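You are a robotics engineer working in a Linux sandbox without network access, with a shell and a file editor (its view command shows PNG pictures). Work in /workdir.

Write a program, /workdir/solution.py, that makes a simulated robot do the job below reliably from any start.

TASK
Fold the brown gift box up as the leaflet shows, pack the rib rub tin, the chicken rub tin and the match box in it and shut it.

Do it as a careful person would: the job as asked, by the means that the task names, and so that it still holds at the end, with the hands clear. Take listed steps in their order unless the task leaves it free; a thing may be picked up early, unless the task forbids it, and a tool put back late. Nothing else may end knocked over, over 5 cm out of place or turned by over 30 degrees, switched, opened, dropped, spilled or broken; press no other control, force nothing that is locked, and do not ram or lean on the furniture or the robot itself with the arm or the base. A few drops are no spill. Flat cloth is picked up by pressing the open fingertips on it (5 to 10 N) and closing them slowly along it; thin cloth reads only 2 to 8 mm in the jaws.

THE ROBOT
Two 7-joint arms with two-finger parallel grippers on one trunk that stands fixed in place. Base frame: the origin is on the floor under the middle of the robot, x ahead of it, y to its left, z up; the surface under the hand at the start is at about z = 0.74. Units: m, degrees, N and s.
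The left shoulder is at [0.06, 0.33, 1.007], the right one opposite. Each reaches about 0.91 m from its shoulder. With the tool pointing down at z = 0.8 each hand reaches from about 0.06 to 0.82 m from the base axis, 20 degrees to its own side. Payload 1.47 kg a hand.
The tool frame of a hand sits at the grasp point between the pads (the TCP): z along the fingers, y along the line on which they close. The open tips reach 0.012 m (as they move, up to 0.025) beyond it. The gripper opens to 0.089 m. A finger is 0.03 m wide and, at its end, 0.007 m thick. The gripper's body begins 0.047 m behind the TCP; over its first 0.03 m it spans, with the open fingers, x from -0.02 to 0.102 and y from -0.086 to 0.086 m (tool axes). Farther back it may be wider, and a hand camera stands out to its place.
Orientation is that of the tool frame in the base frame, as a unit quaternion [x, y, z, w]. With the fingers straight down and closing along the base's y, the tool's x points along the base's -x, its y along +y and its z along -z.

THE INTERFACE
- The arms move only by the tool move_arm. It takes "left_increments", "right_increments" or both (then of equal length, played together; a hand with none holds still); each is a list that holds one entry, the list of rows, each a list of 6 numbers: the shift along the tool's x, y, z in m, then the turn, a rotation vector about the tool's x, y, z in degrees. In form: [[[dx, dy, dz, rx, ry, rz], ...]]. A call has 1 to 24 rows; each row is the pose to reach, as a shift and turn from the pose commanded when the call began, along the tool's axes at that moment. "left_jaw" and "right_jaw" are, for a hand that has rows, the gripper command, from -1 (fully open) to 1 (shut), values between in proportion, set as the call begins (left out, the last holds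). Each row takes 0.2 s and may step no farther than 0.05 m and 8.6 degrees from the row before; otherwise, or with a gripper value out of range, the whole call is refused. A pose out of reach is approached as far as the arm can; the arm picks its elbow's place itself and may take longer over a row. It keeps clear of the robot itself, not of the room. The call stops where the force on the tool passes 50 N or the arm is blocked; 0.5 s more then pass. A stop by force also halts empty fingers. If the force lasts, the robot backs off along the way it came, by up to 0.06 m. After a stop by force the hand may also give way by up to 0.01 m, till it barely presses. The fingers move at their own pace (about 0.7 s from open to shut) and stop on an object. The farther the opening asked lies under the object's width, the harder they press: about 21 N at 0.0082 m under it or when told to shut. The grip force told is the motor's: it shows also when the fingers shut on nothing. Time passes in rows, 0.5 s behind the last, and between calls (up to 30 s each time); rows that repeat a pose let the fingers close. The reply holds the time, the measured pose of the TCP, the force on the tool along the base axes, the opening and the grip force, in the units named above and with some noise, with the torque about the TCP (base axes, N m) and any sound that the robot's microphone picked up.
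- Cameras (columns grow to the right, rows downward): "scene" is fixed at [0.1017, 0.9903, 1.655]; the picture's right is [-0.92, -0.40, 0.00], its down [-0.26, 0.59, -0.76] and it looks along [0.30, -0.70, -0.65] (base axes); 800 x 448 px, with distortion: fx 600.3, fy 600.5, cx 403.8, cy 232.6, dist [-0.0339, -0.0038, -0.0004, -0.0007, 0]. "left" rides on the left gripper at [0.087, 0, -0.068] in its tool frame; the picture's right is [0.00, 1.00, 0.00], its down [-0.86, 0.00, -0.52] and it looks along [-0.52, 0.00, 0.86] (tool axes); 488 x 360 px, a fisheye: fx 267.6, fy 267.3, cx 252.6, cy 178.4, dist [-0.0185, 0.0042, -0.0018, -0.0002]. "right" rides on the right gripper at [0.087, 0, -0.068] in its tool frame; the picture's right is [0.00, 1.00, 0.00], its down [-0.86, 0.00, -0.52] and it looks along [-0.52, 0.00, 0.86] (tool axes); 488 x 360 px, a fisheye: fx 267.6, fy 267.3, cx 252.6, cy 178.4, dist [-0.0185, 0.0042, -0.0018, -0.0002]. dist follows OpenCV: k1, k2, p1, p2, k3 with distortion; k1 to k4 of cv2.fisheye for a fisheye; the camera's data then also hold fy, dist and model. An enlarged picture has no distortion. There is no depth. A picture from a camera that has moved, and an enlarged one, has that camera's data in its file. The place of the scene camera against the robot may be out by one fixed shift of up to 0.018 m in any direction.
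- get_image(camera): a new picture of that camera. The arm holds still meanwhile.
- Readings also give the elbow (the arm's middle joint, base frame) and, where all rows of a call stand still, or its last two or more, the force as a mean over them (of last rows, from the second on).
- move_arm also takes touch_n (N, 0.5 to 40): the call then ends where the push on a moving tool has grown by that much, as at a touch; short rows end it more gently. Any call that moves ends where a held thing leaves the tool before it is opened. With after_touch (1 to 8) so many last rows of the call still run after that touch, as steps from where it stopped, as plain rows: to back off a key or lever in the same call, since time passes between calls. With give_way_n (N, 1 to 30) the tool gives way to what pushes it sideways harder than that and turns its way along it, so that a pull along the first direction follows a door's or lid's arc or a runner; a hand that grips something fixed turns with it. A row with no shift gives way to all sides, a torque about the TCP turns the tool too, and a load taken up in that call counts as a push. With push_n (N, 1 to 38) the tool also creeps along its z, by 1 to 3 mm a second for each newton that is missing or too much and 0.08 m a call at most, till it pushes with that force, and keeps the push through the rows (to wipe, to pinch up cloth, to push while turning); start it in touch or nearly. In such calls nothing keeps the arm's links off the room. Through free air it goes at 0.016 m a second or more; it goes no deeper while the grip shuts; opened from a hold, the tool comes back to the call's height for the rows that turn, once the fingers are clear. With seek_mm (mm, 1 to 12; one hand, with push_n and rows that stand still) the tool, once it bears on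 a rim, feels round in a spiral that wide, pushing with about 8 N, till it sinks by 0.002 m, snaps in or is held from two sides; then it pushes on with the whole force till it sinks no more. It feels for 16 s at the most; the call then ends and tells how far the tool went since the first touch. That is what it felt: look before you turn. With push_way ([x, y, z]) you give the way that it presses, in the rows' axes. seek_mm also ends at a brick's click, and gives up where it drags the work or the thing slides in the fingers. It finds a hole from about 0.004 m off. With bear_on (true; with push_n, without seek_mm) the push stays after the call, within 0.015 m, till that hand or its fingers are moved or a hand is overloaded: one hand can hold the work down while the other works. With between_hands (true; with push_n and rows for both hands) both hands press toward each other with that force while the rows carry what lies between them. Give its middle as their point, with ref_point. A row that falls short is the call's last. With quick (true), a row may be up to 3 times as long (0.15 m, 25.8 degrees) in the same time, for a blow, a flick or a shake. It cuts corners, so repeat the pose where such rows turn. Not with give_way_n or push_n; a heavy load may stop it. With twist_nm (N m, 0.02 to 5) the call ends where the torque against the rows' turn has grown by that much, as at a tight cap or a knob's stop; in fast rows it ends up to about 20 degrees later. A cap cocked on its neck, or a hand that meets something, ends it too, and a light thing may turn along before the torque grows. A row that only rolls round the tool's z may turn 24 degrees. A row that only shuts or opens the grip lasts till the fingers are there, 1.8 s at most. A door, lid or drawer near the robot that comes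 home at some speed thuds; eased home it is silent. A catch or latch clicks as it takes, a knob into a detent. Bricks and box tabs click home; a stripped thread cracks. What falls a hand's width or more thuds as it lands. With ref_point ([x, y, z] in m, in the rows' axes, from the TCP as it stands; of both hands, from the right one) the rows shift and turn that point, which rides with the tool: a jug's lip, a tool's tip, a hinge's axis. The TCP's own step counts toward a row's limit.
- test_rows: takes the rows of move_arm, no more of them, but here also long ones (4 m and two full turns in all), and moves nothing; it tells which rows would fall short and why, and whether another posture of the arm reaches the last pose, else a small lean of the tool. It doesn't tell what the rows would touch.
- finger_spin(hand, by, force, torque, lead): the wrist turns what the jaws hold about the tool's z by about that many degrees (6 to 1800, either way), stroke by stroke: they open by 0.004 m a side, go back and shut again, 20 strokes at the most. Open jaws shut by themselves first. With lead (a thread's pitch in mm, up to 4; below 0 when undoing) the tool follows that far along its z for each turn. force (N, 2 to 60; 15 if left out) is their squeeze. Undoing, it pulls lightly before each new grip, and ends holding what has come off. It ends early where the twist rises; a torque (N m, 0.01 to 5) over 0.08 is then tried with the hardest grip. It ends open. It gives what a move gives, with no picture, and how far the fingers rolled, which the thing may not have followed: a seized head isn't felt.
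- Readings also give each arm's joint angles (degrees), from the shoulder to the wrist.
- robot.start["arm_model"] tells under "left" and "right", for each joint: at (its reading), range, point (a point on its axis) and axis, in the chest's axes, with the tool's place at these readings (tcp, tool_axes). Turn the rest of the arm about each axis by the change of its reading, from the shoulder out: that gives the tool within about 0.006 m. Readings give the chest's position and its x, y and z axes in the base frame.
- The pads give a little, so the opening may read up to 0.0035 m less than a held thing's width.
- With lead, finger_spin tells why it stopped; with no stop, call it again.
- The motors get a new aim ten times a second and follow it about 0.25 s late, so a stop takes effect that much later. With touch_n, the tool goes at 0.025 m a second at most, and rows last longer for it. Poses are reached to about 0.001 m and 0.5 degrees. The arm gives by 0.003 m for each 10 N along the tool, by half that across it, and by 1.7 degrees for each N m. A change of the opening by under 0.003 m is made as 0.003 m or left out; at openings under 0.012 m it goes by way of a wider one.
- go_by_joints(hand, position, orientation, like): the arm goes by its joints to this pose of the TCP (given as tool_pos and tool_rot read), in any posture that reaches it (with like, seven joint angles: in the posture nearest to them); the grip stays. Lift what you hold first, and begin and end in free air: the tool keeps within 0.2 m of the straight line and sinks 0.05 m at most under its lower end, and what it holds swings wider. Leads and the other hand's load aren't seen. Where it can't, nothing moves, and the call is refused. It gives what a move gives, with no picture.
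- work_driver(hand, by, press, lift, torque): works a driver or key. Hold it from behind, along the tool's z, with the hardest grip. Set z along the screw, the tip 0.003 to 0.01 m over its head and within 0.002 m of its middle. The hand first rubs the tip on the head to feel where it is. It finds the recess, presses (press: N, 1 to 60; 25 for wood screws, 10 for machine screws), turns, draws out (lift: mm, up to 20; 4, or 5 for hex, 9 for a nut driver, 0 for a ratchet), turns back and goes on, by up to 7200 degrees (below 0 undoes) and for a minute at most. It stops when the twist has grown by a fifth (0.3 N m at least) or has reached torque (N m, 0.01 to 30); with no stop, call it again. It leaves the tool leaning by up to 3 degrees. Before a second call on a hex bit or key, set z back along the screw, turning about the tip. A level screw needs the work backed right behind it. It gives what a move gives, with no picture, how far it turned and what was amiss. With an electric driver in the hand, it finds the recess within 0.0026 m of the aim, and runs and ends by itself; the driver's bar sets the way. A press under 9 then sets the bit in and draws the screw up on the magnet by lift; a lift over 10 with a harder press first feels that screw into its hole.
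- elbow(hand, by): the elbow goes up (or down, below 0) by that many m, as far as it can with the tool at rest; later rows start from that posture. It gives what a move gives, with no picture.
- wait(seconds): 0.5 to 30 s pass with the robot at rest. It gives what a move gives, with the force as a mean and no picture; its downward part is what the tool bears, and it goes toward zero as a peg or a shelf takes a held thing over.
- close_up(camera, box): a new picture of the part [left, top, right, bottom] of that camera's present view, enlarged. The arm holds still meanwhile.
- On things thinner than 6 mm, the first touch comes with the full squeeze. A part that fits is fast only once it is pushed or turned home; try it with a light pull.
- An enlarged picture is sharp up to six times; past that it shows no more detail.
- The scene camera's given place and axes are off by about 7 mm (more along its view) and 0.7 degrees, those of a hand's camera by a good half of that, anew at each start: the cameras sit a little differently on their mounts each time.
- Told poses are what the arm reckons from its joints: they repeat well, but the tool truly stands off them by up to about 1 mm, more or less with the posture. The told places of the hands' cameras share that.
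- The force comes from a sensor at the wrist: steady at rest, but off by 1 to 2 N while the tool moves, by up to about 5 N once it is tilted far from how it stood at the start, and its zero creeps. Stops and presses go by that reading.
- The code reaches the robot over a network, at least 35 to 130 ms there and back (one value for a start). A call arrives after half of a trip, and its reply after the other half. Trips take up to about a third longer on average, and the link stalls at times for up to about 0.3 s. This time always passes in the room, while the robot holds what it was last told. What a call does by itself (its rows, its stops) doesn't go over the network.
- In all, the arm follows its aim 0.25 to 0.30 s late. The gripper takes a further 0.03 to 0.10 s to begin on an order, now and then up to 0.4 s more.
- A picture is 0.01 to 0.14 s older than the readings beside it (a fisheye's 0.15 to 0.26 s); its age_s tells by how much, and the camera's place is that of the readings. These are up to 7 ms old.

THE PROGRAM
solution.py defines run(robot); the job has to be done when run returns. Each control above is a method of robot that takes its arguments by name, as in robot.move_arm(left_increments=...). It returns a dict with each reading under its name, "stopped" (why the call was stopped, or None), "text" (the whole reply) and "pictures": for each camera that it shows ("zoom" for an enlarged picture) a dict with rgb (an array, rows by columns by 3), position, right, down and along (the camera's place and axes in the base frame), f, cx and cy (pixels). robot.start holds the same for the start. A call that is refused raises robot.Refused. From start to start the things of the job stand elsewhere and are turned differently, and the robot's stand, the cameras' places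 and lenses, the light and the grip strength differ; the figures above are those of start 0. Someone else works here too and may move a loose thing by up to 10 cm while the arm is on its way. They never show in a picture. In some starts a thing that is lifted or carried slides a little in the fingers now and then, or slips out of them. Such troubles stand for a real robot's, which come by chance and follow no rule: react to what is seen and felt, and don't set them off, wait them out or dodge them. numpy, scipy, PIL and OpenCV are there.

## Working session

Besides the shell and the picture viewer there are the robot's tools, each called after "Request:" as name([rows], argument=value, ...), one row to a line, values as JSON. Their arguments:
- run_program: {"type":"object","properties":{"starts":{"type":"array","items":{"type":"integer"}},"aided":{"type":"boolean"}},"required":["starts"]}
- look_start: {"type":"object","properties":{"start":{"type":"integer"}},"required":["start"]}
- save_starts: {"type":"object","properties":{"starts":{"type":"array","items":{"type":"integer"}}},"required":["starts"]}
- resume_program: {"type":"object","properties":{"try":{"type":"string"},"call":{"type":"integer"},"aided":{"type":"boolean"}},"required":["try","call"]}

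Start 0 reads:
time: 0.0
left_tool_pos: [0.4334, 0.1632, 1.031]
left_tool_rot: [-0.001, 1.0, 0.0, 0.0]
left_contact_force: [0.0, 0.0, 0.0]
left_torque: [0.0, 0.0, 0.0]
left_opening: 0.0889
left_grip_force: 0.0
left_joint angles: [39.6, -14.0, -13.9, 120.6, -3.5, 73.1, -152.8]
left_elbow: [0.0519, 0.3531, 1.304]
right_tool_pos: [0.59, -0.2832, 1.0095]
right_tool_rot: [0.001, 1.0, 0.0, 0.0]
right_contact_force: [0.0, 0.0, 0.0]
right_torque: [0.0, 0.0, 0.0]
right_opening: 0.0889
right_grip_force: 0.0
right_joint angles: [-57.9, 38.1, 85.0, 94.4, -38.3, 83.5, -149.1]
right_elbow: [0.2022, -0.4591, 1.2351]
chest position: [-0.0002, 0.0002, 1.0069]
chest axes: [[1.0, -0.0004, 0.0], [0.0004, 1.0, 0.0], [0.0, 0.0, 1.0]]
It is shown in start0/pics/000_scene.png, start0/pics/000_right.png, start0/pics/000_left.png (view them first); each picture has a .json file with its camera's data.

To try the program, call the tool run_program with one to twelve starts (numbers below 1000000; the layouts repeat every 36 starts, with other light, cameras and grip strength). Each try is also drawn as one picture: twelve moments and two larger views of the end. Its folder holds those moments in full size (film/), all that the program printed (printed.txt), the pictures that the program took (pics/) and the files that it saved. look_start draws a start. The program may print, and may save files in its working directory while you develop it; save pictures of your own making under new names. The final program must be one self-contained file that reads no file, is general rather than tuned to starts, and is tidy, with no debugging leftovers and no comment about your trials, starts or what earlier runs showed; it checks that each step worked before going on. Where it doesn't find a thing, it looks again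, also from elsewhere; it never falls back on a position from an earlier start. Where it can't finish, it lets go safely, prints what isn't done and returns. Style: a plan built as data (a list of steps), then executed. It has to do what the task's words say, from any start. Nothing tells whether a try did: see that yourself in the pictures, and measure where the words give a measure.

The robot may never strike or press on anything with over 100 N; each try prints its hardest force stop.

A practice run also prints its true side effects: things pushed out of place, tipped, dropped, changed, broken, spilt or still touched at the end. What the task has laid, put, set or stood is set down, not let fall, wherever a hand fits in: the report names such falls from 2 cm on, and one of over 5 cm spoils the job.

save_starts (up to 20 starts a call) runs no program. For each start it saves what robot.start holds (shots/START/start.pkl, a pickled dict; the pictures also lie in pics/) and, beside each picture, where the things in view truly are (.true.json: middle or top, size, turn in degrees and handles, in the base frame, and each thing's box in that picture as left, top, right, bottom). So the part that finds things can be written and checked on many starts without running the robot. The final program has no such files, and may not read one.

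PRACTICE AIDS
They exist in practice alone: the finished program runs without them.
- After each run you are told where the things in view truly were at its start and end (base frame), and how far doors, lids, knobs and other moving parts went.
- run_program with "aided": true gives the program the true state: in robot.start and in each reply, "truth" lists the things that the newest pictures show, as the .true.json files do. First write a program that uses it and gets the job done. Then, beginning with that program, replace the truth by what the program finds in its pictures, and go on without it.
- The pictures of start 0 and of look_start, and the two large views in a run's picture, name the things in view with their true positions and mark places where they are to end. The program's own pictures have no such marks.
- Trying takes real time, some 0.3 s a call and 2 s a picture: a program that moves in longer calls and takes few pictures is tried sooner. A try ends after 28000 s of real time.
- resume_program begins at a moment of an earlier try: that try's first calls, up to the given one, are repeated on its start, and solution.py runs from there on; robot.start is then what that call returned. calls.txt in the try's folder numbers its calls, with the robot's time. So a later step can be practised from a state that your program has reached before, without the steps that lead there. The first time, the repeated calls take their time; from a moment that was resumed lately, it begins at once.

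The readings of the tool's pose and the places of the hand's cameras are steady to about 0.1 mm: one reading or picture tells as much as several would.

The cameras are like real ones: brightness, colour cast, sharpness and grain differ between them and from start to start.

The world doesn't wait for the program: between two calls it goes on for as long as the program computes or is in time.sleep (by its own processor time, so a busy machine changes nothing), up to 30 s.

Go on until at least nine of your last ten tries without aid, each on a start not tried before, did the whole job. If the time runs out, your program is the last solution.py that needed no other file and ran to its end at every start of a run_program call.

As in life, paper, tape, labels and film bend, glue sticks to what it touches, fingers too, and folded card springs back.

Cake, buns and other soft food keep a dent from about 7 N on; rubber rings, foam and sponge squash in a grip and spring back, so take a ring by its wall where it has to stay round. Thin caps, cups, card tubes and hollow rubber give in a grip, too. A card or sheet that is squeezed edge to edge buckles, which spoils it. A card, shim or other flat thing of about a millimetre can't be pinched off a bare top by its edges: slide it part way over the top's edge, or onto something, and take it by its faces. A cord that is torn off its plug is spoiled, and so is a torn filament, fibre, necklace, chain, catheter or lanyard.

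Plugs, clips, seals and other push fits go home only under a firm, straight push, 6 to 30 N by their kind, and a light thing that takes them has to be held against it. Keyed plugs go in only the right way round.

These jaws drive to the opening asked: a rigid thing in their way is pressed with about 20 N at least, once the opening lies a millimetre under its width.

```bash
cd /workdir; ls -laR . | head -50; cat start0/pics/*.json; nproc; free -g; python3 -c "import cv2, numpy, scipy; print(cv2.__version__, numpy.__version__, scipy.__version__)"; pip list 2>/dev/null
```

```text
.:
total 16
drwxr-xr-x  4 agent agent 4096 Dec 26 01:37 .
drwxr-xr-x 22 root  root  4096 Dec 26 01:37 ..
drwxr-xr-x  2 agent agent 4096 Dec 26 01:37 pics
drwxr-xr-x  3 agent agent 4096 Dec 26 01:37 start0

./pics:
total 8
drwxr-xr-x 2 agent agent 4096 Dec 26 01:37 .
drwxr-xr-x 4 agent agent 4096 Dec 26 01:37 ..

./start0:
total 12
drwxr-xr-x 3 agent agent 4096 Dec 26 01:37 .
drwxr-xr-x 4 agent agent 4096 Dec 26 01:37 ..
drwxr-xr-x 2 agent agent 4096 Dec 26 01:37 pics

./start0/pics:
total 1060
drwxr-xr-x 2 agent agent   4096 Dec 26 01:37 .
drwxr-xr-x 3 agent agent   4096 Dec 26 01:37 ..
-rw-r--r-- 1 agent agent    273 Jan  1  1970 000_left.json
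-rw-r--r-- 1 agent agent 254665 Jan  1  1970 000_left.png
-rw-r--r-- 1 agent agent    276 Jan  1  1970 000_right.json
-rw-r--r-- 1 agent agent 272540 Jan  1  1970 000_right.png
-rw-r--r-- 1 agent agent    277 Jan  1  1970 000_scene.json
-rw-r--r-- 1 agent agent 530047 Jan  1  1970 000_scene.png
{"position": [0.3465, 0.1634, 1.0995], "right": [-0.0009, 1.0, -0.0005], "down": [0.8555, 0.001, 0.5178], "along": [0.5178, 0.0001, -0.8555], "f": 267.6, "cx": 252.6, "cy": 178.4, "fy": 267.3, "dist": [-0.0185, 0.0042, -0.0018, -0.0002], "model": "fisheye", "age_s": 0.183}{"position": [0.5031, -0.2835, 1.0767], "right": [0.0024, 1.0, -0.0004], "down": [0.8553, -0.0019, 0.5182], "along": [0.5182, -0.0015, -0.8553], "f": 267.6, "cx": 252.6, "cy": 178.4, "fy": 267.3, "dist": [-0.0185, 0.0042, -0.0018, -0.0002], "model": "fisheye", "age_s": 0.234}{"position": [0.1017, 0.9903, 1.655], "right": [-0.9178, -0.397, 0.0], "down": [-0.2569, 0.5938, -0.7625], "along": [0.3027, -0.6998, -0.647], "f": 600.3, "cx": 403.8, "cy": 232.6, "fy": 600.5, "dist": [-0.0339, -0.0038, -0.0004, -0.0007, 0], "model": "radial", "age_s": 0.097}2
               total        used        free      shared  buff/cache   available
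Mem:               3           0           3           0           0           3
Swap:              0           0           0
4.12.0 2.3.5 1.16.1
```

View /workdir/start0/pics/000_scene.png

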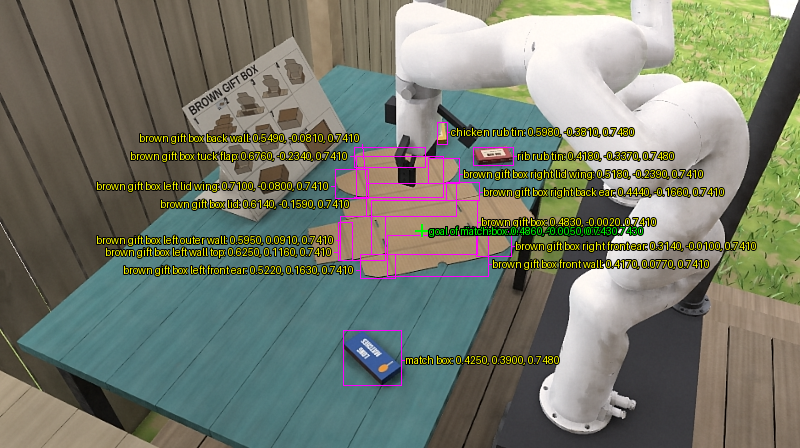

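View /workdir/start0/pics/000_left.png

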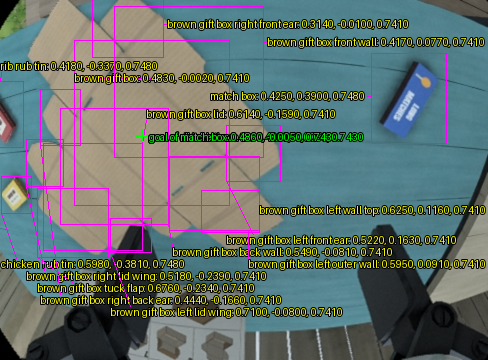

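View /workdir/start0/pics/000_right.png

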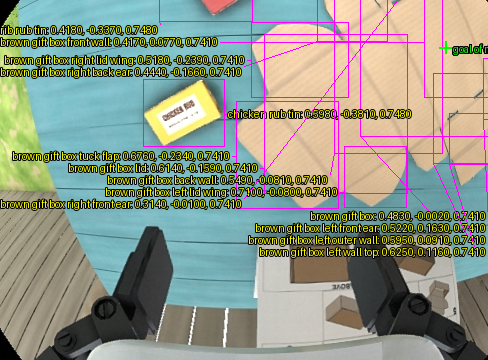

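Request:
save_starts(starts=[0,1,2,3,4,5,6,7,8,9,10,11,12,13,14,15,16,17,18,19])

```text
shots/0: start.pkl, pics/000_scene.true.json, pics/000_right.true.json, pics/000_left.true.json
shots/1: start.pkl, pics/000_scene.true.json, pics/000_right.true.json, pics/000_left.true.json
shots/2: start.pkl, pics/000_scene.true.json, pics/000_right.true.json, pics/000_left.true.json
shots/3: start.pkl, pics/000_scene.true.json, pics/000_right.true.json, pics/000_left.true.json
shots/4: start.pkl, pics/000_scene.true.json, pics/000_right.true.json, pics/000_left.true.json
shots/5: start.pkl, pics/000_scene.true.json, pics/000_right.true.json, pics/000_left.true.json
shots/6: start.pkl, pics/000_scene.true.json, pics/000_right.true.json, pics/000_left.true.json
shots/7: start.pkl, pics/000_scene.true.json, pics/000_right.true.json, pics/000_left.true.json
shots/8: start.pkl, pics/000_scene.true.json, pics/000_right.true.json, pics/000_left.true.json
shots/9: start.pkl, pics/000_scene.true.json, pics/000_right.true.json, pics/000_left.true.json
shots/10: start.pkl, pics/000_scene.true.json, pics/000_right.true.json, pics/000_left.true.json
shots/11: start.pkl, pics/000_scene.true.json, pics/000_right.true.json, pics/000_left.true.json
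shots/12: start.pkl, pics/000_scene.true.json, pics/000_right.true.json, pics/000_left.true.json
shots/13: start.pkl, pics/000_scene.true.json, pics/000_right.true.json, pics/000_left.true.json
shots/14: start.pkl, pics/000_scene.true.json, pics/000_right.true.json, pics/000_left.true.json
shots/15: start.pkl, pics/000_scene.true.json, pics/000_right.true.json, pics/000_left.true.json
shots/16: start.pkl, pics/000_scene.true.json, pics/000_right.true.json, pics/000_left.true.json
shots/17: start.pkl, pics/000_scene.true.json, pics/000_right.true.json, pics/000_left.true.json
shots/18: start.pkl, pics/000_scene.true.json, pics/000_right.true.json, pics/000_left.true.json
shots/19: start.pkl, pics/000_scene.true.json, pics/000_right.true.json, pics/000_left.true.json
```

Request:
save_starts(starts=[20,21,22,23,24,25,26,27,28,29,30,31,32,33,34,35])

```text
shots/20: start.pkl, pics/000_scene.true.json, pics/000_right.true.json, pics/000_left.true.json
shots/21: start.pkl, pics/000_scene.true.json, pics/000_right.true.json, pics/000_left.true.json
shots/22: start.pkl, pics/000_scene.true.json, pics/000_right.true.json, pics/000_left.true.json
shots/23: start.pkl, pics/000_scene.true.json, pics/000_right.true.json, pics/000_left.true.json
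shots/24: start.pkl, pics/000_scene.true.json, pics/000_right.true.json, pics/000_left.true.json
shots/25: start.pkl, pics/000_scene.true.json, pics/000_right.true.json, pics/000_left.true.json
shots/26: start.pkl, pics/000_scene.true.json, pics/000_right.true.json, pics/000_left.true.json
shots/27: start.pkl, pics/000_scene.true.json, pics/000_right.true.json, pics/000_left.true.json
shots/28: start.pkl, pics/000_scene.true.json, pics/000_right.true.json, pics/000_left.true.json
shots/29: start.pkl, pics/000_scene.true.json, pics/000_right.true.json, pics/000_left.true.json
shots/30: start.pkl, pics/000_scene.true.json, pics/000_right.true.json, pics/000_left.true.json
shots/31: start.pkl, pics/000_scene.true.json, pics/000_right.true.json, pics/000_left.true.json
shots/32: start.pkl, pics/000_scene.true.json, pics/000_right.true.json, pics/000_left.true.json
shots/33: start.pkl, pics/000_scene.true.json, pics/000_right.true.json, pics/000_left.true.json
shots/34: start.pkl, pics/000_scene.true.json, pics/000_right.true.json, pics/000_left.true.json
shots/35: start.pkl, pics/000_scene.true.json, pics/000_right.true.json, pics/000_left.true.json
```

```bash
cd /workdir; ls shots/0 shots/0/pics; python3 -c "
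import json,pickle
d=json.load(open('shots/0/pics/000_scene.true.json'))
print(type(d))
for t in (d if isinstance(d,list) else d.items()): print(t)
s=pickle.load(open('shots/0/start.pkl','rb'))
for k,v in s.items():
    if k!='pictures': print(k,v)
for k,v in s['pictures'].items(): print(k,{a:(b if a!='rgb' else b.shape) for a,b in v.items()})
"
```

```text
shots/0:
pics
start.pkl

shots/0/pics:
000_left.json
000_left.png
000_left.true.json
000_right.json
000_right.png
000_right.true.json
000_scene.json
000_scene.png
000_scene.true.json
<class 'dict'>
('time_s', 0.0)
('things', [{'name': 'brown gift box', 'centre': [0.483, -0.002, 0.741], 'size': [0.216, 0.133, 0.003], 'yaw': -140.0, 'tilt': 0, 'foot_top_z': [0.74, 0.743], 'box': [371, 200, 477, 254]}, {'name': 'rib rub tin', 'centre': [0.418, -0.337, 0.748], 'size': [0.094, 0.054, 0.016], 'yaw': 33.0, 'tilt': 0, 'foot_top_z': [0.74, 0.756], 'box': [473, 147, 513, 165]}, {'name': 'brown gift box inside', 'top': [0.486, -0.005, 0.743], 'size': [0.172, 0.106], 'yaw': -140.0}, {'name': 'chicken rub tin', 'centre': [0.598, -0.381, 0.748], 'size': [0.094, 0.054, 0.016], 'yaw': 115.0, 'tilt': 0, 'foot_top_z': [0.74, 0.756], 'box': [437, 122, 447, 144]}, {'name': 'match box', 'centre': [0.425, 0.39, 0.748], 'size': [0.11, 0.046, 0.016], 'yaw': -25.0, 'tilt': 0, 'foot_top_z': [0.74, 0.756], 'box': [343, 330, 401, 385]}, {'name': 'brown gift box right lid wing', 'centre': [0.518, -0.239, 0.741], 'handles': [[0.505, -0.268, 0.741]], 'moves': 'turns', 'axis': [-0.64, 0.77, 0.0], 'pivot': [0.538, -0.22, 0.741], 'now': 0.0, 'shut_open': [90.0, 0.0], 'box': [428, 158, 459, 183]}, {'name': 'brown gift box tuck flap', 'centre': [0.676, -0.234, 0.741], 'handles': [[0.692, -0.253, 0.741]], 'moves': 'turns', 'axis': [-0.77, -0.64, 0.0], 'pivot':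 [0.655, -0.209, 0.741], 'now': -0.0, 'shut_open': [90.0, 0.0], 'box': [354, 147, 425, 167]}, {'name': 'brown gift box lid', 'centre': [0.614, -0.159, 0.741], 'moves': 'turns', 'axis': [-0.77, -0.64, 0.0], 'pivot': [0.572, -0.109, 0.741], 'now': 0.0, 'shut_open': [90.0, 0.0], 'box': [356, 156, 443, 197]}, {'name': 'brown gift box front wall', 'centre': [0.417, 0.077, 0.741], 'moves': 'turns', 'axis': [0.77, 0.64, 0.0], 'pivot': [0.441, 0.049, 0.741], 'now': 0.0, 'shut_open': [90.0, 0.0], 'box': [387, 235, 488, 276]}, {'name': 'brown gift box left front ear', 'centre': [0.522, 0.163, 0.741], 'handles': [[0.543, 0.175, 0.741]], 'moves': 'turns', 'axis': [0.64, -0.77, 0.0], 'pivot': [0.497, 0.145, 0.741], 'now': -0.0, 'shut_open': [90.0, 0.0], 'box': [360, 254, 395, 278]}, {'name': 'brown gift box right back ear', 'centre': [0.444, -0.166, 0.741], 'handles': [[0.423, -0.179, 0.741]], 'moves': 'turns', 'axis': [-0.64, 0.77, 0.0], 'pivot': [0.469, -0.149, 0.741], 'now': 0.0, 'shut_open': [90.0, 0.0], 'box': [446, 182, 479, 200]}, {'name': 'brown gift box back wall', 'centre': [0.549, -0.081, 0.741], 'moves': 'turns', 'axis': [-0.77, -0.64, 0.0], 'pivot': [0.526, -0.053, 0.741], 'now': -0.0, 'shut_open': [90.0, 0.0], 'box': [366, 183, 456, 216]}, {'name': 'brown gift box left outer wall', 'centre': [0.595, 0.091, 0.741], 'moves': 'turns', 'axis': [0.64, -0.77, 0.0], 'pivot': [0.566, 0.067, 0.741], 'now': 0.0, 'shut_open': [90.0, 0.0], 'box': [340, 216, 385, 260]}, {'name': 'brown gift box left wall top', 'centre': [0.625, 0.116, 0.741], 'moves': 'turns', 'axis': [0.64, -0.77, 0.0], 'pivot': [0.622, 0.114, 0.741], 'now': 0.0, 'shut_open': [90.0, 0.0], 'box': [338, 222, 352, 260]}, {'name': 'brown gift box left lid wing', 'centre': [0.71, -0.08, 0.741], 'handles': [[0.74, -0.072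, 0.741]], 'moves': 'turns', 'axis': [0.64, -0.77, 0.0], 'pivot': [0.687, -0.096, 0.741], 'now': 0.0, 'shut_open': [90.0, 0.0], 'box': [335, 169, 368, 198]}, {'name': 'brown gift box right front ear', 'centre': [0.314, -0.01, 0.741], 'handles': [[0.298, -0.028, 0.741]], 'moves': 'turns', 'axis': [-0.64, 0.77, 0.0], 'pivot': [0.336, 0.011, 0.741], 'now': -0.0, 'shut_open': [90.0, 0.0], 'box': [476, 231, 511, 256]}])
stopped None
text time: 0.0
left_tool_pos: [0.4334, 0.1632, 1.031]
left_tool_rot: [-0.001, 1.0, 0.0, 0.0]
left_contact_force: [0.0, 0.0, 0.0]
left_torque: [0.0, 0.0, 0.0]
left_opening: 0.0889
left_grip_force: 0.0
left_joint angles: [39.6, -14.0, -13.9, 120.6, -3.5, 73.1, -152.8]
left_elbow: [0.0519, 0.3531, 1.304]
right_tool_pos: [0.59, -0.2832, 1.0095]
right_tool_rot: [0.001, 1.0, 0.0, 0.0]
right_contact_force: [0.0, 0.0, 0.0]
right_torque: [0.0, 0.0, 0.0]
right_opening: 0.0889
right_grip_force: 0.0
right_joint angles: [-57.9, 38.1, 85.0, 94.4, -38.3, 83.5, -149.1]
right_elbow: [0.2022, -0.4591, 1.2351]
chest position: [-0.0002, 0.0002, 1.0069]
chest axes: [[1.0, -0.0004, 0.0], [0.0004, 1.0, 0.0], [0.0, 0.0, 1.0]]
time 0.0
left_tool_pos [0.4334, 0.1632, 1.031]
left_tool_rot [-0.001, 1.0, 0.0, 0.0]
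left_contact_force [0.0, 0.0, 0.0]
left_torque [0.0, 0.0, 0.0]
left_opening 0.0889
left_grip_force 0.0
left_joint angles [39.6, -14.0, -13.9, 120.6, -3.5, 73.1, -152.8]
left_elbow [0.0519, 0.3531, 1.304]
right_tool_pos [0.59, -0.2832, 1.0095]
right_tool_rot [0.001, 1.0, 0.0, 0.0]
right_contact_force [0.0, 0.0, 0.0]
right_torque [0.0, 0.0, 0.0]
right_opening 0.0889
right_grip_force 0.0
right_joint angles [-57.9, 38.1, 85.0, 94.4, -38.3, 83.5, -149.1]
right_elbow [0.2022, -0.4591, 1.2351]
chest position [-0.0002, 0.0002, 1.0069]
chest axes [[1.0, -0.0004, 0.0], [0.0004, 1.0, 0.0], [0.0, 0.0, 1.0]]
arm_model {'left': {'at': [39.6, -13.98, -13.94, 120.55, -3.47, 73.06, -152.79], 'range': [[-175.0, 175.0], [-116.0, 118.0], [-175.0, 175.0], [-3.0, 181.0], [-175.0, 175.0], [-95.0, 178.0], [-175.0, 175.0]], 'point': [[0.06, 0.33, 0.0], [0.06, 0.33, 0.0], [0.0055, 0.3751, 0.2843], [0.0516, 0.3533, 0.2966], [0.3656, 0.1981, 0.2708], [0.3656, 0.1981, 0.2708], [0.4332, 0.1635, 0.1738]], 'axis': [[0.0, 0.0, -1.0], [0.6374, 0.7705, 0.0], [0.1861, -0.1539, -0.9704], [0.4385, 0.8968, -0.0582], [-0.8518, 0.4354, 0.2914], [0.4551, 0.8904, -0.0002], [0.0001, 0.0002, 1.0]], 'slides': [False, False, False, False, False, False, False], 'tcp': [0.4332, 0.1635, 0.024], 'tool_axes': [[-1.0, -0.0024, 0.0001], [-0.0024, 1.0, -0.0002], [-0.0001, -0.0002, -1.0]]}, 'right': {'at': [-57.92, 38.14, 85.01, 94.35, -38.28, 83.48, -149.11], 'range': [[-175.0, 175.0], [-116.0, 118.0], [-175.0, 175.0], [-3.0, 181.0], [-175.0, 175.0], [-95.0, 178.0], [-175.0, 175.0]], 'point': [[0.06, -0.33, 0.0], [0.06, -0.33, 0.0], [0.1561, -0.4833, 0.2304], [0.2023, -0.4586, 0.2276], [0.525, -0.3218, 0.2493], [0.525, -0.3218, 0.2493], [0.5903, -0.2828, 0.1523]], 'axis': [[0.0, 0.0, 1.0], [0.8473, 0.5311, 0.0], [0.328, -0.5233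, 0.7865], [-0.3425, 0.71, 0.6153], [0.853, 0.5095, -0.1132], [-0.5128, 0.8585, -0.0003], [0.0004, 0.0, -1.0]], 'slides': [False, False, False, False, False, False, False], 'tcp': [0.5903, -0.2828, 0.0025], 'tool_axes': [[-1.0, 0.0007, -0.0004], [0.0007, 1.0, 0.0], [0.0004, 0.0, -1.0]]}}
scene {'position': array([0.1017, 0.9903, 1.655 ]), 'right': array([-0.9178, -0.397 ,  0.    ]), 'down': array([-0.2569,  0.5938, -0.7625]), 'along': array([ 0.3027, -0.6998, -0.647 ]), 'f': 600.3, 'cx': 403.8, 'cy': 232.6, 'fy': 600.5, 'dist': array([-0.0339, -0.0038, -0.0004, -0.0007,  0.    ]), 'model': 'radial', 'age_s': 0.097, 'rgb': (448, 800, 3)}
right {'position': array([ 0.5031, -0.2835,  1.0767]), 'right': array([ 2.4e-03,  1.0e+00, -4.0e-04]), 'down': array([ 0.8553, -0.0019,  0.5182]), 'along': array([ 0.5182, -0.0015, -0.8553]), 'f': 267.6, 'cx': 252.6, 'cy': 178.4, 'fy': 267.3, 'dist': array([-0.0185,  0.0042, -0.0018, -0.0002]), 'model': 'fisheye', 'age_s': 0.234, 'rgb': (360, 488, 3)}
left {'position': array([0.3465, 0.1634, 1.0995]), 'right': array([-9.e-04,  1.e+00, -5.e-04]), 'down': array([0.8555, 0.001 , 0.5178]), 'along': array([ 5.178e-01,  1.000e-04, -8.555e-01]), 'f': 267.6, 'cx': 252.6, 'cy': 178.4, 'fy': 267.3, 'dist': array([-0.0185,  0.0042, -0.0018, -0.0002]), 'model': 'fisheye', 'age_s': 0.183, 'rgb': (360, 488, 3)}
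```

```bash
cd /workdir; python3 -c "
import json,pickle,numpy as np
for s in range(36):
    T={}
    for c in ['scene','left','right']:
        for t in json.load(open(f'shots/{s}/pics/000_{c}.true.json'))['things']: T[t['name']]=t
    st=pickle.load(open(f'shots/{s}/start.pkl','rb'))
    o=f'{s:2d} '
    for n in ['brown gift box','rib rub tin','chicken rub tin','match box']:
        t=T.get(n)
        o+= (f\"{n[:3]} {t['centre']} {t['size']} {t['yaw']} \" if t else n+' none ')
    print(o, [n for n in T if not n.startswith('brown') and n not in ['rib rub tin','chicken rub tin','match box']])
    print('     ', T.get('brown gift box inside',{}).get('size'), st['left_tool_pos'], st['right_tool_pos'], st['pictures']['scene']['position'], st['chest position'])
"
python3 -c "
from PIL import Image
for k in range(3):
    W=Image.new('RGB',(1800,4*336))
    for i in range(12):
        im=Image.open(f'/workdir/shots/{k*12+i}/pics/000_scene.png').resize((600,336))
        W.paste(im,((i%3)*600,(i//3)*336))
    W.save(f'/tmp/m{k}.png')
"
```

```text
 0 bro [0.483, -0.002, 0.741] [0.216, 0.133, 0.003] -140.0 rib [0.418, -0.337, 0.748] [0.094, 0.054, 0.016] 33.0 chi [0.598, -0.381, 0.748] [0.094, 0.054, 0.016] 115.0 mat [0.425, 0.39, 0.748] [0.11, 0.046, 0.016] -25.0  []
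      [0.172, 0.106] [0.4334, 0.1632, 1.031] [0.59, -0.2832, 1.0095] [0.1017 0.9903 1.655 ] [-0.0002, 0.0002, 1.0069]
 1 bro [0.435, 0.002, 0.741] [0.216, 0.133, 0.003] -80.0 rib [0.33, -0.274, 0.748] [0.094, 0.054, 0.016] -91.0 chi [0.622, -0.393, 0.748] [0.094, 0.054, 0.016] 39.0 mat [0.426, 0.383, 0.748] [0.11, 0.046, 0.016] -29.0  []
      [0.172, 0.106] [0.4298, 0.1716, 1.0169] [0.5228, -0.2423, 0.9788] [0.1475 0.6766 1.4419] [-0.0001, 0.0001, 1.007]
 2 bro [0.535, -0.001, 0.741] [0.216, 0.133, 0.003] -152.0 rib [0.447, -0.421, 0.748] [0.094, 0.054, 0.016] 140.0 chi [0.661, -0.411, 0.748] [0.094, 0.054, 0.016] 159.0 mat [0.428, 0.262, 0.748] [0.11, 0.046, 0.016] 93.0  []
      [0.172, 0.106] [0.4844, 0.0762, 0.989] [0.4326, -0.2514, 1.003] [0.3972 0.6468 1.481 ] [-0.0, -0.0, 1.0068]
 3 bro [0.422, -0.059, 0.741] [0.216, 0.133, 0.003] -87.0 rib [0.383, -0.409, 0.748] [0.094, 0.054, 0.016] -69.0 chi [0.543, -0.552, 0.748] [0.094, 0.054, 0.016] 22.0 mat [0.578, 0.212, 0.748] [0.11, 0.046, 0.016] -114.0  []
      [0.172, 0.106] [0.4979, -0.0038, 1.0242] [0.3703, -0.2776, 1.0709] [0.5085 0.4264 1.6031] [0.0001, -0.0, 1.0071]
 4 bro [0.516, 0.047, 0.741] [0.216, 0.133, 0.003] -55.0 rib [0.584, -0.22, 0.748] [0.094, 0.054, 0.016] -42.0 chi [0.397, -0.325, 0.748] [0.094, 0.054, 0.016] 138.0 mat [0.628, 0.412, 0.748] [0.11, 0.046, 0.016] -75.0  []
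      [0.172, 0.106] [0.4278, 0.175, 1.0601] [0.4422, -0.1357, 1.041] [0.1954 0.6642 1.5033] [0.0001, -0.0, 1.007]
 5 bro [0.528, 0.037, 0.741] [0.216, 0.133, 0.003] -82.0 rib [0.526, -0.37, 0.748] [0.094, 0.054, 0.016] -146.0 chi [0.729, -0.28, 0.748] [0.094, 0.054, 0.016] 25.0 mat [0.596, 0.402, 0.748] [0.11, 0.046, 0.016] 142.0  []
      [0.172, 0.106] [0.5633, 0.2105, 0.9777] [0.4007, -0.2311, 1.0652] [ 0.342  -0.8737  1.837 ] [-0.0001, 0.0002, 1.007]
 6 bro [0.557, 0.025, 0.741] [0.216, 0.133, 0.003] -157.0 rib [0.383, -0.391, 0.748] [0.094, 0.054, 0.016] 154.0 chi [0.544, -0.382, 0.748] [0.094, 0.054, 0.016] -116.0 mat [0.522, 0.406, 0.748] [0.11, 0.046, 0.016] -168.0  []
      [0.172, 0.106] [0.4495, 0.1087, 1.0164] [0.4258, -0.1811, 1.0707] [0.1951 0.7323 1.4419] [0.0001, 0.0001, 1.007]
 7 bro [0.386, 0.017, 0.741] [0.216, 0.133, 0.003] -85.0 rib [0.502, -0.292, 0.748] [0.094, 0.054, 0.016] -178.0 chi [0.624, -0.354, 0.748] [0.094, 0.054, 0.016] 164.0 mat [0.471, 0.382, 0.748] [0.11, 0.046, 0.016] 41.0  []
      [0.172, 0.106] [0.3744, 0.1145, 1.0724] [0.4238, -0.1865, 1.0471] [0.1056 0.8007 1.7864] [-0.0, 0.0001, 1.0071]
 8 bro [0.473, -0.114, 0.741] [0.216, 0.133, 0.003] -65.0 rib [0.348, -0.394, 0.748] [0.094, 0.054, 0.016] -31.0 chi [0.691, -0.348, 0.748] [0.094, 0.054, 0.016] 67.0 mat [0.53, 0.337, 0.748] [0.11, 0.046, 0.016] -137.0  []
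      [0.172, 0.106] [0.4482, 0.1159, 1.0254] [0.4054, -0.2822, 1.0813] [ 0.2291 -1.3274  2.0245] [0.0, -0.0001, 1.0069]
 9 bro [0.38, -0.03, 0.741] [0.216, 0.133, 0.003] -84.0 rib [0.429, -0.397, 0.748] [0.094, 0.054, 0.016] -113.0 chi [0.624, -0.298, 0.748] [0.094, 0.054, 0.016] 91.0 mat [0.488, 0.281, 0.748] [0.11, 0.046, 0.016] 157.0  []
      [0.172, 0.106] [0.4521, 0.0983, 1.0269] [0.3798, -0.2648, 1.0819] [0.2042 0.8862 1.6251] [-0.0, 0.0001, 1.007]
10 bro [0.588, -0.16, 0.741] [0.216, 0.133, 0.003] -21.0 rib [0.502, -0.477, 0.748] [0.094, 0.054, 0.016] 155.0 chi [0.77, -0.372, 0.748] [0.094, 0.054, 0.016] 4.0 mat [0.463, 0.185, 0.748] [0.11, 0.046, 0.016] -96.0  []
      [0.172, 0.106] [0.3892, 0.0426, 1.0626] [0.4801, -0.3434, 1.0312] [0.3995 0.6087 1.4213] [0.0002, 0.0, 1.007]
11 bro [0.418, 0.133, 0.741] [0.216, 0.133, 0.003] -92.0 rib [0.473, -0.32, 0.748] [0.094, 0.054, 0.016] 98.0 chi [0.534, -0.201, 0.748] [0.094, 0.054, 0.016] -108.0 mat [0.537, 0.452, 0.748] [0.11, 0.046, 0.016] -146.0  []
      [0.172, 0.106] [0.39, 0.2502, 1.082] [0.4546, -0.0863, 0.99] [0.3811 0.7451 1.51  ] [0.0, 0.0002, 1.007]
12 bro [0.487, -0.042, 0.741] [0.216, 0.133, 0.003] -94.0 rib [0.479, -0.463, 0.748] [0.094, 0.054, 0.016] 100.0 chi [0.592, -0.363, 0.748] [0.094, 0.054, 0.016] 80.0 mat [0.486, 0.392, 0.748] [0.11, 0.046, 0.016] 79.0  []
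      [0.172, 0.106] [0.4519, 0.0994, 0.9774] [0.3758, -0.2694, 1.0703] [ 0.5033 -0.8294  1.5122] [0.0, -0.0001, 1.007]
13 bro [0.467, 0.087, 0.741] [0.216, 0.133, 0.003] -120.0 rib [0.434, -0.283, 0.748] [0.094, 0.054, 0.016] 102.0 chi [0.584, -0.312, 0.748] [0.094, 0.054, 0.016] 118.0 mat [0.556, 0.461, 0.748] [0.11, 0.046, 0.016] 143.0  []
      [0.172, 0.106] [0.4844, 0.2885, 0.9893] [0.4184, -0.1985, 1.0455] [0.3024 0.8799 1.8531] [0.0001, -0.0001, 1.007]
14 bro [0.463, 0.106, 0.741] [0.216, 0.133, 0.003] -99.0 rib [0.361, -0.317, 0.748] [0.094, 0.054, 0.016] 57.0 chi [0.37, -0.195, 0.748] [0.094, 0.054, 0.016] -33.0 mat [0.481, 0.466, 0.748] [0.11, 0.046, 0.016] 59.0  []
      [0.172, 0.106] [0.3946, 0.2419, 1.0598] [0.4424, -0.135, 1.0187] [0.0519 0.9725 1.7691] [-0.0, -0.0001, 1.007]
15 bro [0.505, 0.045, 0.741] [0.216, 0.133, 0.003] -58.0 rib [0.494, -0.285, 0.748] [0.094, 0.054, 0.016] 120.0 chi [0.824, -0.176, 0.748] [0.094, 0.054, 0.016] 63.0 mat [0.474, 0.388, 0.748] [0.11, 0.046, 0.016] -152.0  []
      [0.172, 0.106] [0.4804, 0.2341, 1.0094] [0.4418, -0.2247, 0.9843] [0.1882 0.8915 1.7959] [-0.0, 0.0001, 1.007]
16 bro [0.553, 0.165, 0.741] [0.216, 0.133, 0.003] -140.0 rib [0.526, -0.279, 0.748] [0.094, 0.054, 0.016] 72.0 chi [0.47, -0.149, 0.748] [0.094, 0.054, 0.016] -178.0 mat [0.446, 0.414, 0.748] [0.11, 0.046, 0.016] -86.0  []
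      [0.172, 0.106] [0.4763, 0.3368, 1.0133] [0.4983, -0.0801, 1.0632] [0.3439 0.7913 1.473 ] [0.0, -0.0001, 1.007]
17 bro [0.43, 0.109, 0.741] [0.216, 0.133, 0.003] -98.0 rib [0.622, -0.225, 0.748] [0.094, 0.054, 0.016] 124.0 chi [0.366, -0.256, 0.748] [0.094, 0.054, 0.016] 42.0 mat [0.453, 0.474, 0.748] [0.11, 0.046, 0.016] -131.0  []
      [0.172, 0.106] [0.3929, 0.2443, 1.0802] [0.4748, -0.1244, 1.0588] [0.3078 0.8206 1.4514] [0.0, -0.0001, 1.0072]
18 bro [0.654, -0.082, 0.741] [0.216, 0.133, 0.003] 56.0 rib [0.54, -0.448, 0.748] [0.094, 0.054, 0.016] -176.0 chi [0.798, -0.337, 0.748] [0.094, 0.054, 0.016] -154.0 mat [0.562, 0.278, 0.748] [0.11, 0.046, 0.016] 104.0  []
      [0.172, 0.106] [0.4434, 0.1334, 1.0526] [0.4038, -0.2258, 1.0792] [ 0.3746 -0.7165  1.5614] [-0.0001, -0.0, 1.0072]
19 bro [0.669, -0.027, 0.741] [0.216, 0.133, 0.003] 51.0 rib [0.474, -0.326, 0.748] [0.094, 0.054, 0.016] 133.0 chi [0.701, -0.397, 0.748] [0.094, 0.054, 0.016] 96.0 mat [0.729, 0.322, 0.748] [0.11, 0.046, 0.016] -70.0  []
      [0.172, 0.106] [0.4529, 0.0958, 1.0525] [0.3823, -0.2601, 1.0831] [0.3383 0.6575 1.4168] [0.0001, 0.0002, 1.007]
20 bro [0.524, -0.086, 0.741] [0.216, 0.133, 0.003] -69.0 rib [0.479, -0.416, 0.748] [0.094, 0.054, 0.016] -34.0 chi [0.677, -0.383, 0.748] [0.094, 0.054, 0.016] -3.0 mat [0.565, 0.23, 0.748] [0.11, 0.046, 0.016] -167.0  []
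      [0.172, 0.106] [0.4601, 0.0484, 0.9937] [0.4182, -0.3326, 1.0721] [0.3042 0.9059 1.5698] [0.0001, 0.0, 1.0072]
21 bro [0.413, -0.058, 0.741] [0.216, 0.133, 0.003] -71.0 rib [0.401, -0.451, 0.748] [0.094, 0.054, 0.016] -87.0 chi [0.671, -0.283, 0.748] [0.094, 0.054, 0.016] -127.0 mat [0.427, 0.243, 0.748] [0.11, 0.046, 0.016] 161.0  []
      [0.172, 0.106] [0.3787, 0.1002, 1.0688] [0.4463, -0.2869, 1.0246] [ 0.3351 -0.8466  1.4699] [0.0001, -0.0001, 1.007]
22 bro [0.417, -0.032, 0.741] [0.216, 0.133, 0.003] -104.0 rib [0.526, -0.417, 0.748] [0.094, 0.054, 0.016] -156.0 chi [0.509, -0.301, 0.748] [0.094, 0.054, 0.016] -83.0 mat [0.38, 0.461, 0.748] [0.11, 0.046, 0.016] -128.0  []
      [0.172, 0.106] [0.4358, 0.155, 1.0104] [0.387, -0.2537, 1.0816] [0.1235 0.6704 1.5294] [0.0002, -0.0001, 1.0069]
23 bro [0.551, 0.004, 0.741] [0.216, 0.133, 0.003] 137.0 rib [0.335, -0.396, 0.748] [0.094, 0.054, 0.016] 179.0 chi [0.619, -0.294, 0.748] [0.094, 0.054, 0.016] -10.0 mat [0.414, 0.338, 0.748] [0.11, 0.046, 0.016] -72.0  []
      [0.172, 0.106] [0.4481, 0.1164, 1.043] [0.4861, -0.341, 0.9864] [ 0.0459 -0.4911  1.6615] [0.0001, 0.0001, 1.0071]
24 bro [0.532, -0.052, 0.741] [0.216, 0.133, 0.003] 39.0 rib [0.346, -0.455, 0.748] [0.094, 0.054, 0.016] 62.0 chi [0.493, -0.351, 0.748] [0.094, 0.054, 0.016] 49.0 mat [0.608, 0.35, 0.748] [0.11, 0.046, 0.016] 173.0  []
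      [0.172, 0.106] [0.5272, 0.0876, 0.999] [0.377, -0.2683, 1.0826] [0.3593 0.7409 1.4318] [0.0, 0.0, 1.007]
25 bro [0.52, 0.1, 0.741] [0.216, 0.133, 0.003] -128.0 rib [0.463, -0.275, 0.748] [0.094, 0.054, 0.016] 100.0 chi [0.706, -0.29, 0.748] [0.094, 0.054, 0.016] 141.0 mat [0.619, 0.46, 0.748] [0.11, 0.046, 0.016] 145.0  []
      [0.172, 0.106] [0.4317, 0.1669, 1.0118] [0.439, -0.1461, 1.0104] [0.2355 1.1133 1.5615] [0.0, -0.0001, 1.0072]
26 bro [0.424, -0.085, 0.741] [0.216, 0.133, 0.003] -95.0 rib [0.359, -0.442, 0.748] [0.094, 0.054, 0.016] 83.0 chi [0.564, -0.36, 0.748] [0.094, 0.054, 0.016] -38.0 mat [0.37, 0.321, 0.748] [0.11, 0.046, 0.016] 35.0  []
      [0.172, 0.106] [0.4627, 0.0098, 1.079] [0.464, -0.4152, 1.0184] [0.1652 0.7006 1.414 ] [0.0001, -0.0001, 1.007]
27 bro [0.368, 0.007, 0.741] [0.216, 0.133, 0.003] -99.0 rib [0.357, -0.435, 0.748] [0.094, 0.054, 0.016] -63.0 chi [0.654, -0.258, 0.748] [0.094, 0.054, 0.016] -59.0 mat [0.491, 0.308, 0.748] [0.11, 0.046, 0.016] 164.0  []
      [0.172, 0.106] [0.3867, 0.0651, 1.0512] [0.4433, -0.2646, 1.0172] [0.4758 0.7146 1.3686] [0.0001, -0.0, 1.007]
28 bro [0.418, 0.101, 0.741] [0.216, 0.133, 0.003] -76.0 rib [0.35, -0.205, 0.748] [0.094, 0.054, 0.016] 141.0 chi [0.566, -0.269, 0.748] [0.094, 0.054, 0.016] 12.0 mat [0.412, 0.515, 0.748] [0.11, 0.046, 0.016] 3.0  []
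      [0.172, 0.106] [0.4354, 0.2588, 0.9949] [0.3854, -0.0703, 1.0659] [ 0.1751 -0.9552  1.5413] [-0.0002, 0.0002, 1.007]
29 bro [0.335, 0.004, 0.741] [0.216, 0.133, 0.003] -90.0 rib [0.338, -0.36, 0.748] [0.094, 0.054, 0.016] 118.0 chi [0.476, -0.265, 0.748] [0.094, 0.054, 0.016] 109.0 mat [0.496, 0.364, 0.748] [0.11, 0.046, 0.016] -151.0  []
      [0.172, 0.106] [0.4428, 0.1352, 1.0207] [0.4433, -0.252, 1.0158] [ 0.2618 -0.8108  1.3694] [-0.0001, 0.0, 1.0069]
30 bro [0.421, 0.055, 0.741] [0.216, 0.133, 0.003] -128.0 rib [0.488, -0.408, 0.748] [0.094, 0.054, 0.016] 164.0 chi [0.314, -0.27, 0.748] [0.094, 0.054, 0.016] 10.0 mat [0.361, 0.353, 0.748] [0.11, 0.046, 0.016] -9.0  []
      [0.172, 0.106] [0.445, 0.1253, 1.0522] [0.4046, -0.2248, 1.0389] [0.1736 0.6822 1.9601] [0.0, -0.0, 1.0071]
31 bro [0.524, 0.003, 0.741] [0.216, 0.133, 0.003] -61.0 rib [0.431, -0.243, 0.748] [0.094, 0.054, 0.016] 158.0 chi [0.575, -0.365, 0.748] [0.094, 0.054, 0.016] 172.0 mat [0.46, 0.326, 0.748] [0.11, 0.046, 0.016] 138.0  []
      [0.172, 0.106] [0.4382, 0.15, 1.0033] [0.5526, -0.2391, 0.9989] [0.0045 0.9401 1.553 ] [0.0, -0.0002, 1.007]
32 bro [0.544, -0.023, 0.741] [0.216, 0.133, 0.003] -16.0 rib [0.315, -0.391, 0.748] [0.094, 0.054, 0.016] 85.0 chi [0.618, -0.315, 0.748] [0.094, 0.054, 0.016] -6.0 mat [0.436, 0.378, 0.748] [0.11, 0.046, 0.016] 11.0  []
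      [0.172, 0.106] [0.3769, 0.1065, 1.0745] [0.487, -0.2421, 0.9814] [0.1438 0.7153 1.4781] [0.0, -0.0, 1.0071]
33 bro [0.479, 0.104, 0.741] [0.216, 0.133, 0.003] -100.0 rib [0.508, -0.349, 0.748] [0.094, 0.054, 0.016] 159.0 chi [0.773, -0.156, 0.748] [0.094, 0.054, 0.016] 118.0 mat [0.74, 0.345, 0.748] [0.11, 0.046, 0.016] 96.0  []
      [0.172, 0.106] [0.4881, 0.2185, 1.0038] [0.4413, -0.1391, 0.9904] [ 0.1038 -1.7725  2.117 ] [0.0001, 0.0, 1.0071]
34 bro [0.441, 0.02, 0.741] [0.216, 0.133, 0.003] 159.0 rib [0.298, -0.416, 0.748] [0.094, 0.054, 0.016] -151.0 chi [0.54, -0.464, 0.748] [0.094, 0.054, 0.016] -118.0 mat [0.401, 0.269, 0.748] [0.11, 0.046, 0.016] 171.0  []
      [0.172, 0.106] [0.4475, 0.1159, 1.0121] [0.3779, -0.2677, 1.0823] [-0.0723 -1.2338  2.0351] [0.0001, -0.0002, 1.0069]
35 bro [0.449, -0.031, 0.741] [0.216, 0.133, 0.003] -65.0 rib [0.414, -0.402, 0.748] [0.094, 0.054, 0.016] 9.0 chi [0.728, -0.189, 0.748] [0.094, 0.054, 0.016] -170.0 mat [0.488, 0.343, 0.748] [0.11, 0.046, 0.016] -29.0  []
      [0.172, 0.106] [0.4802, 0.1075, 1.009] [0.47, -0.251, 1.0047] [0.4756 0.6553 1.5507] [-0.0002, 0.0001, 1.0069]
```

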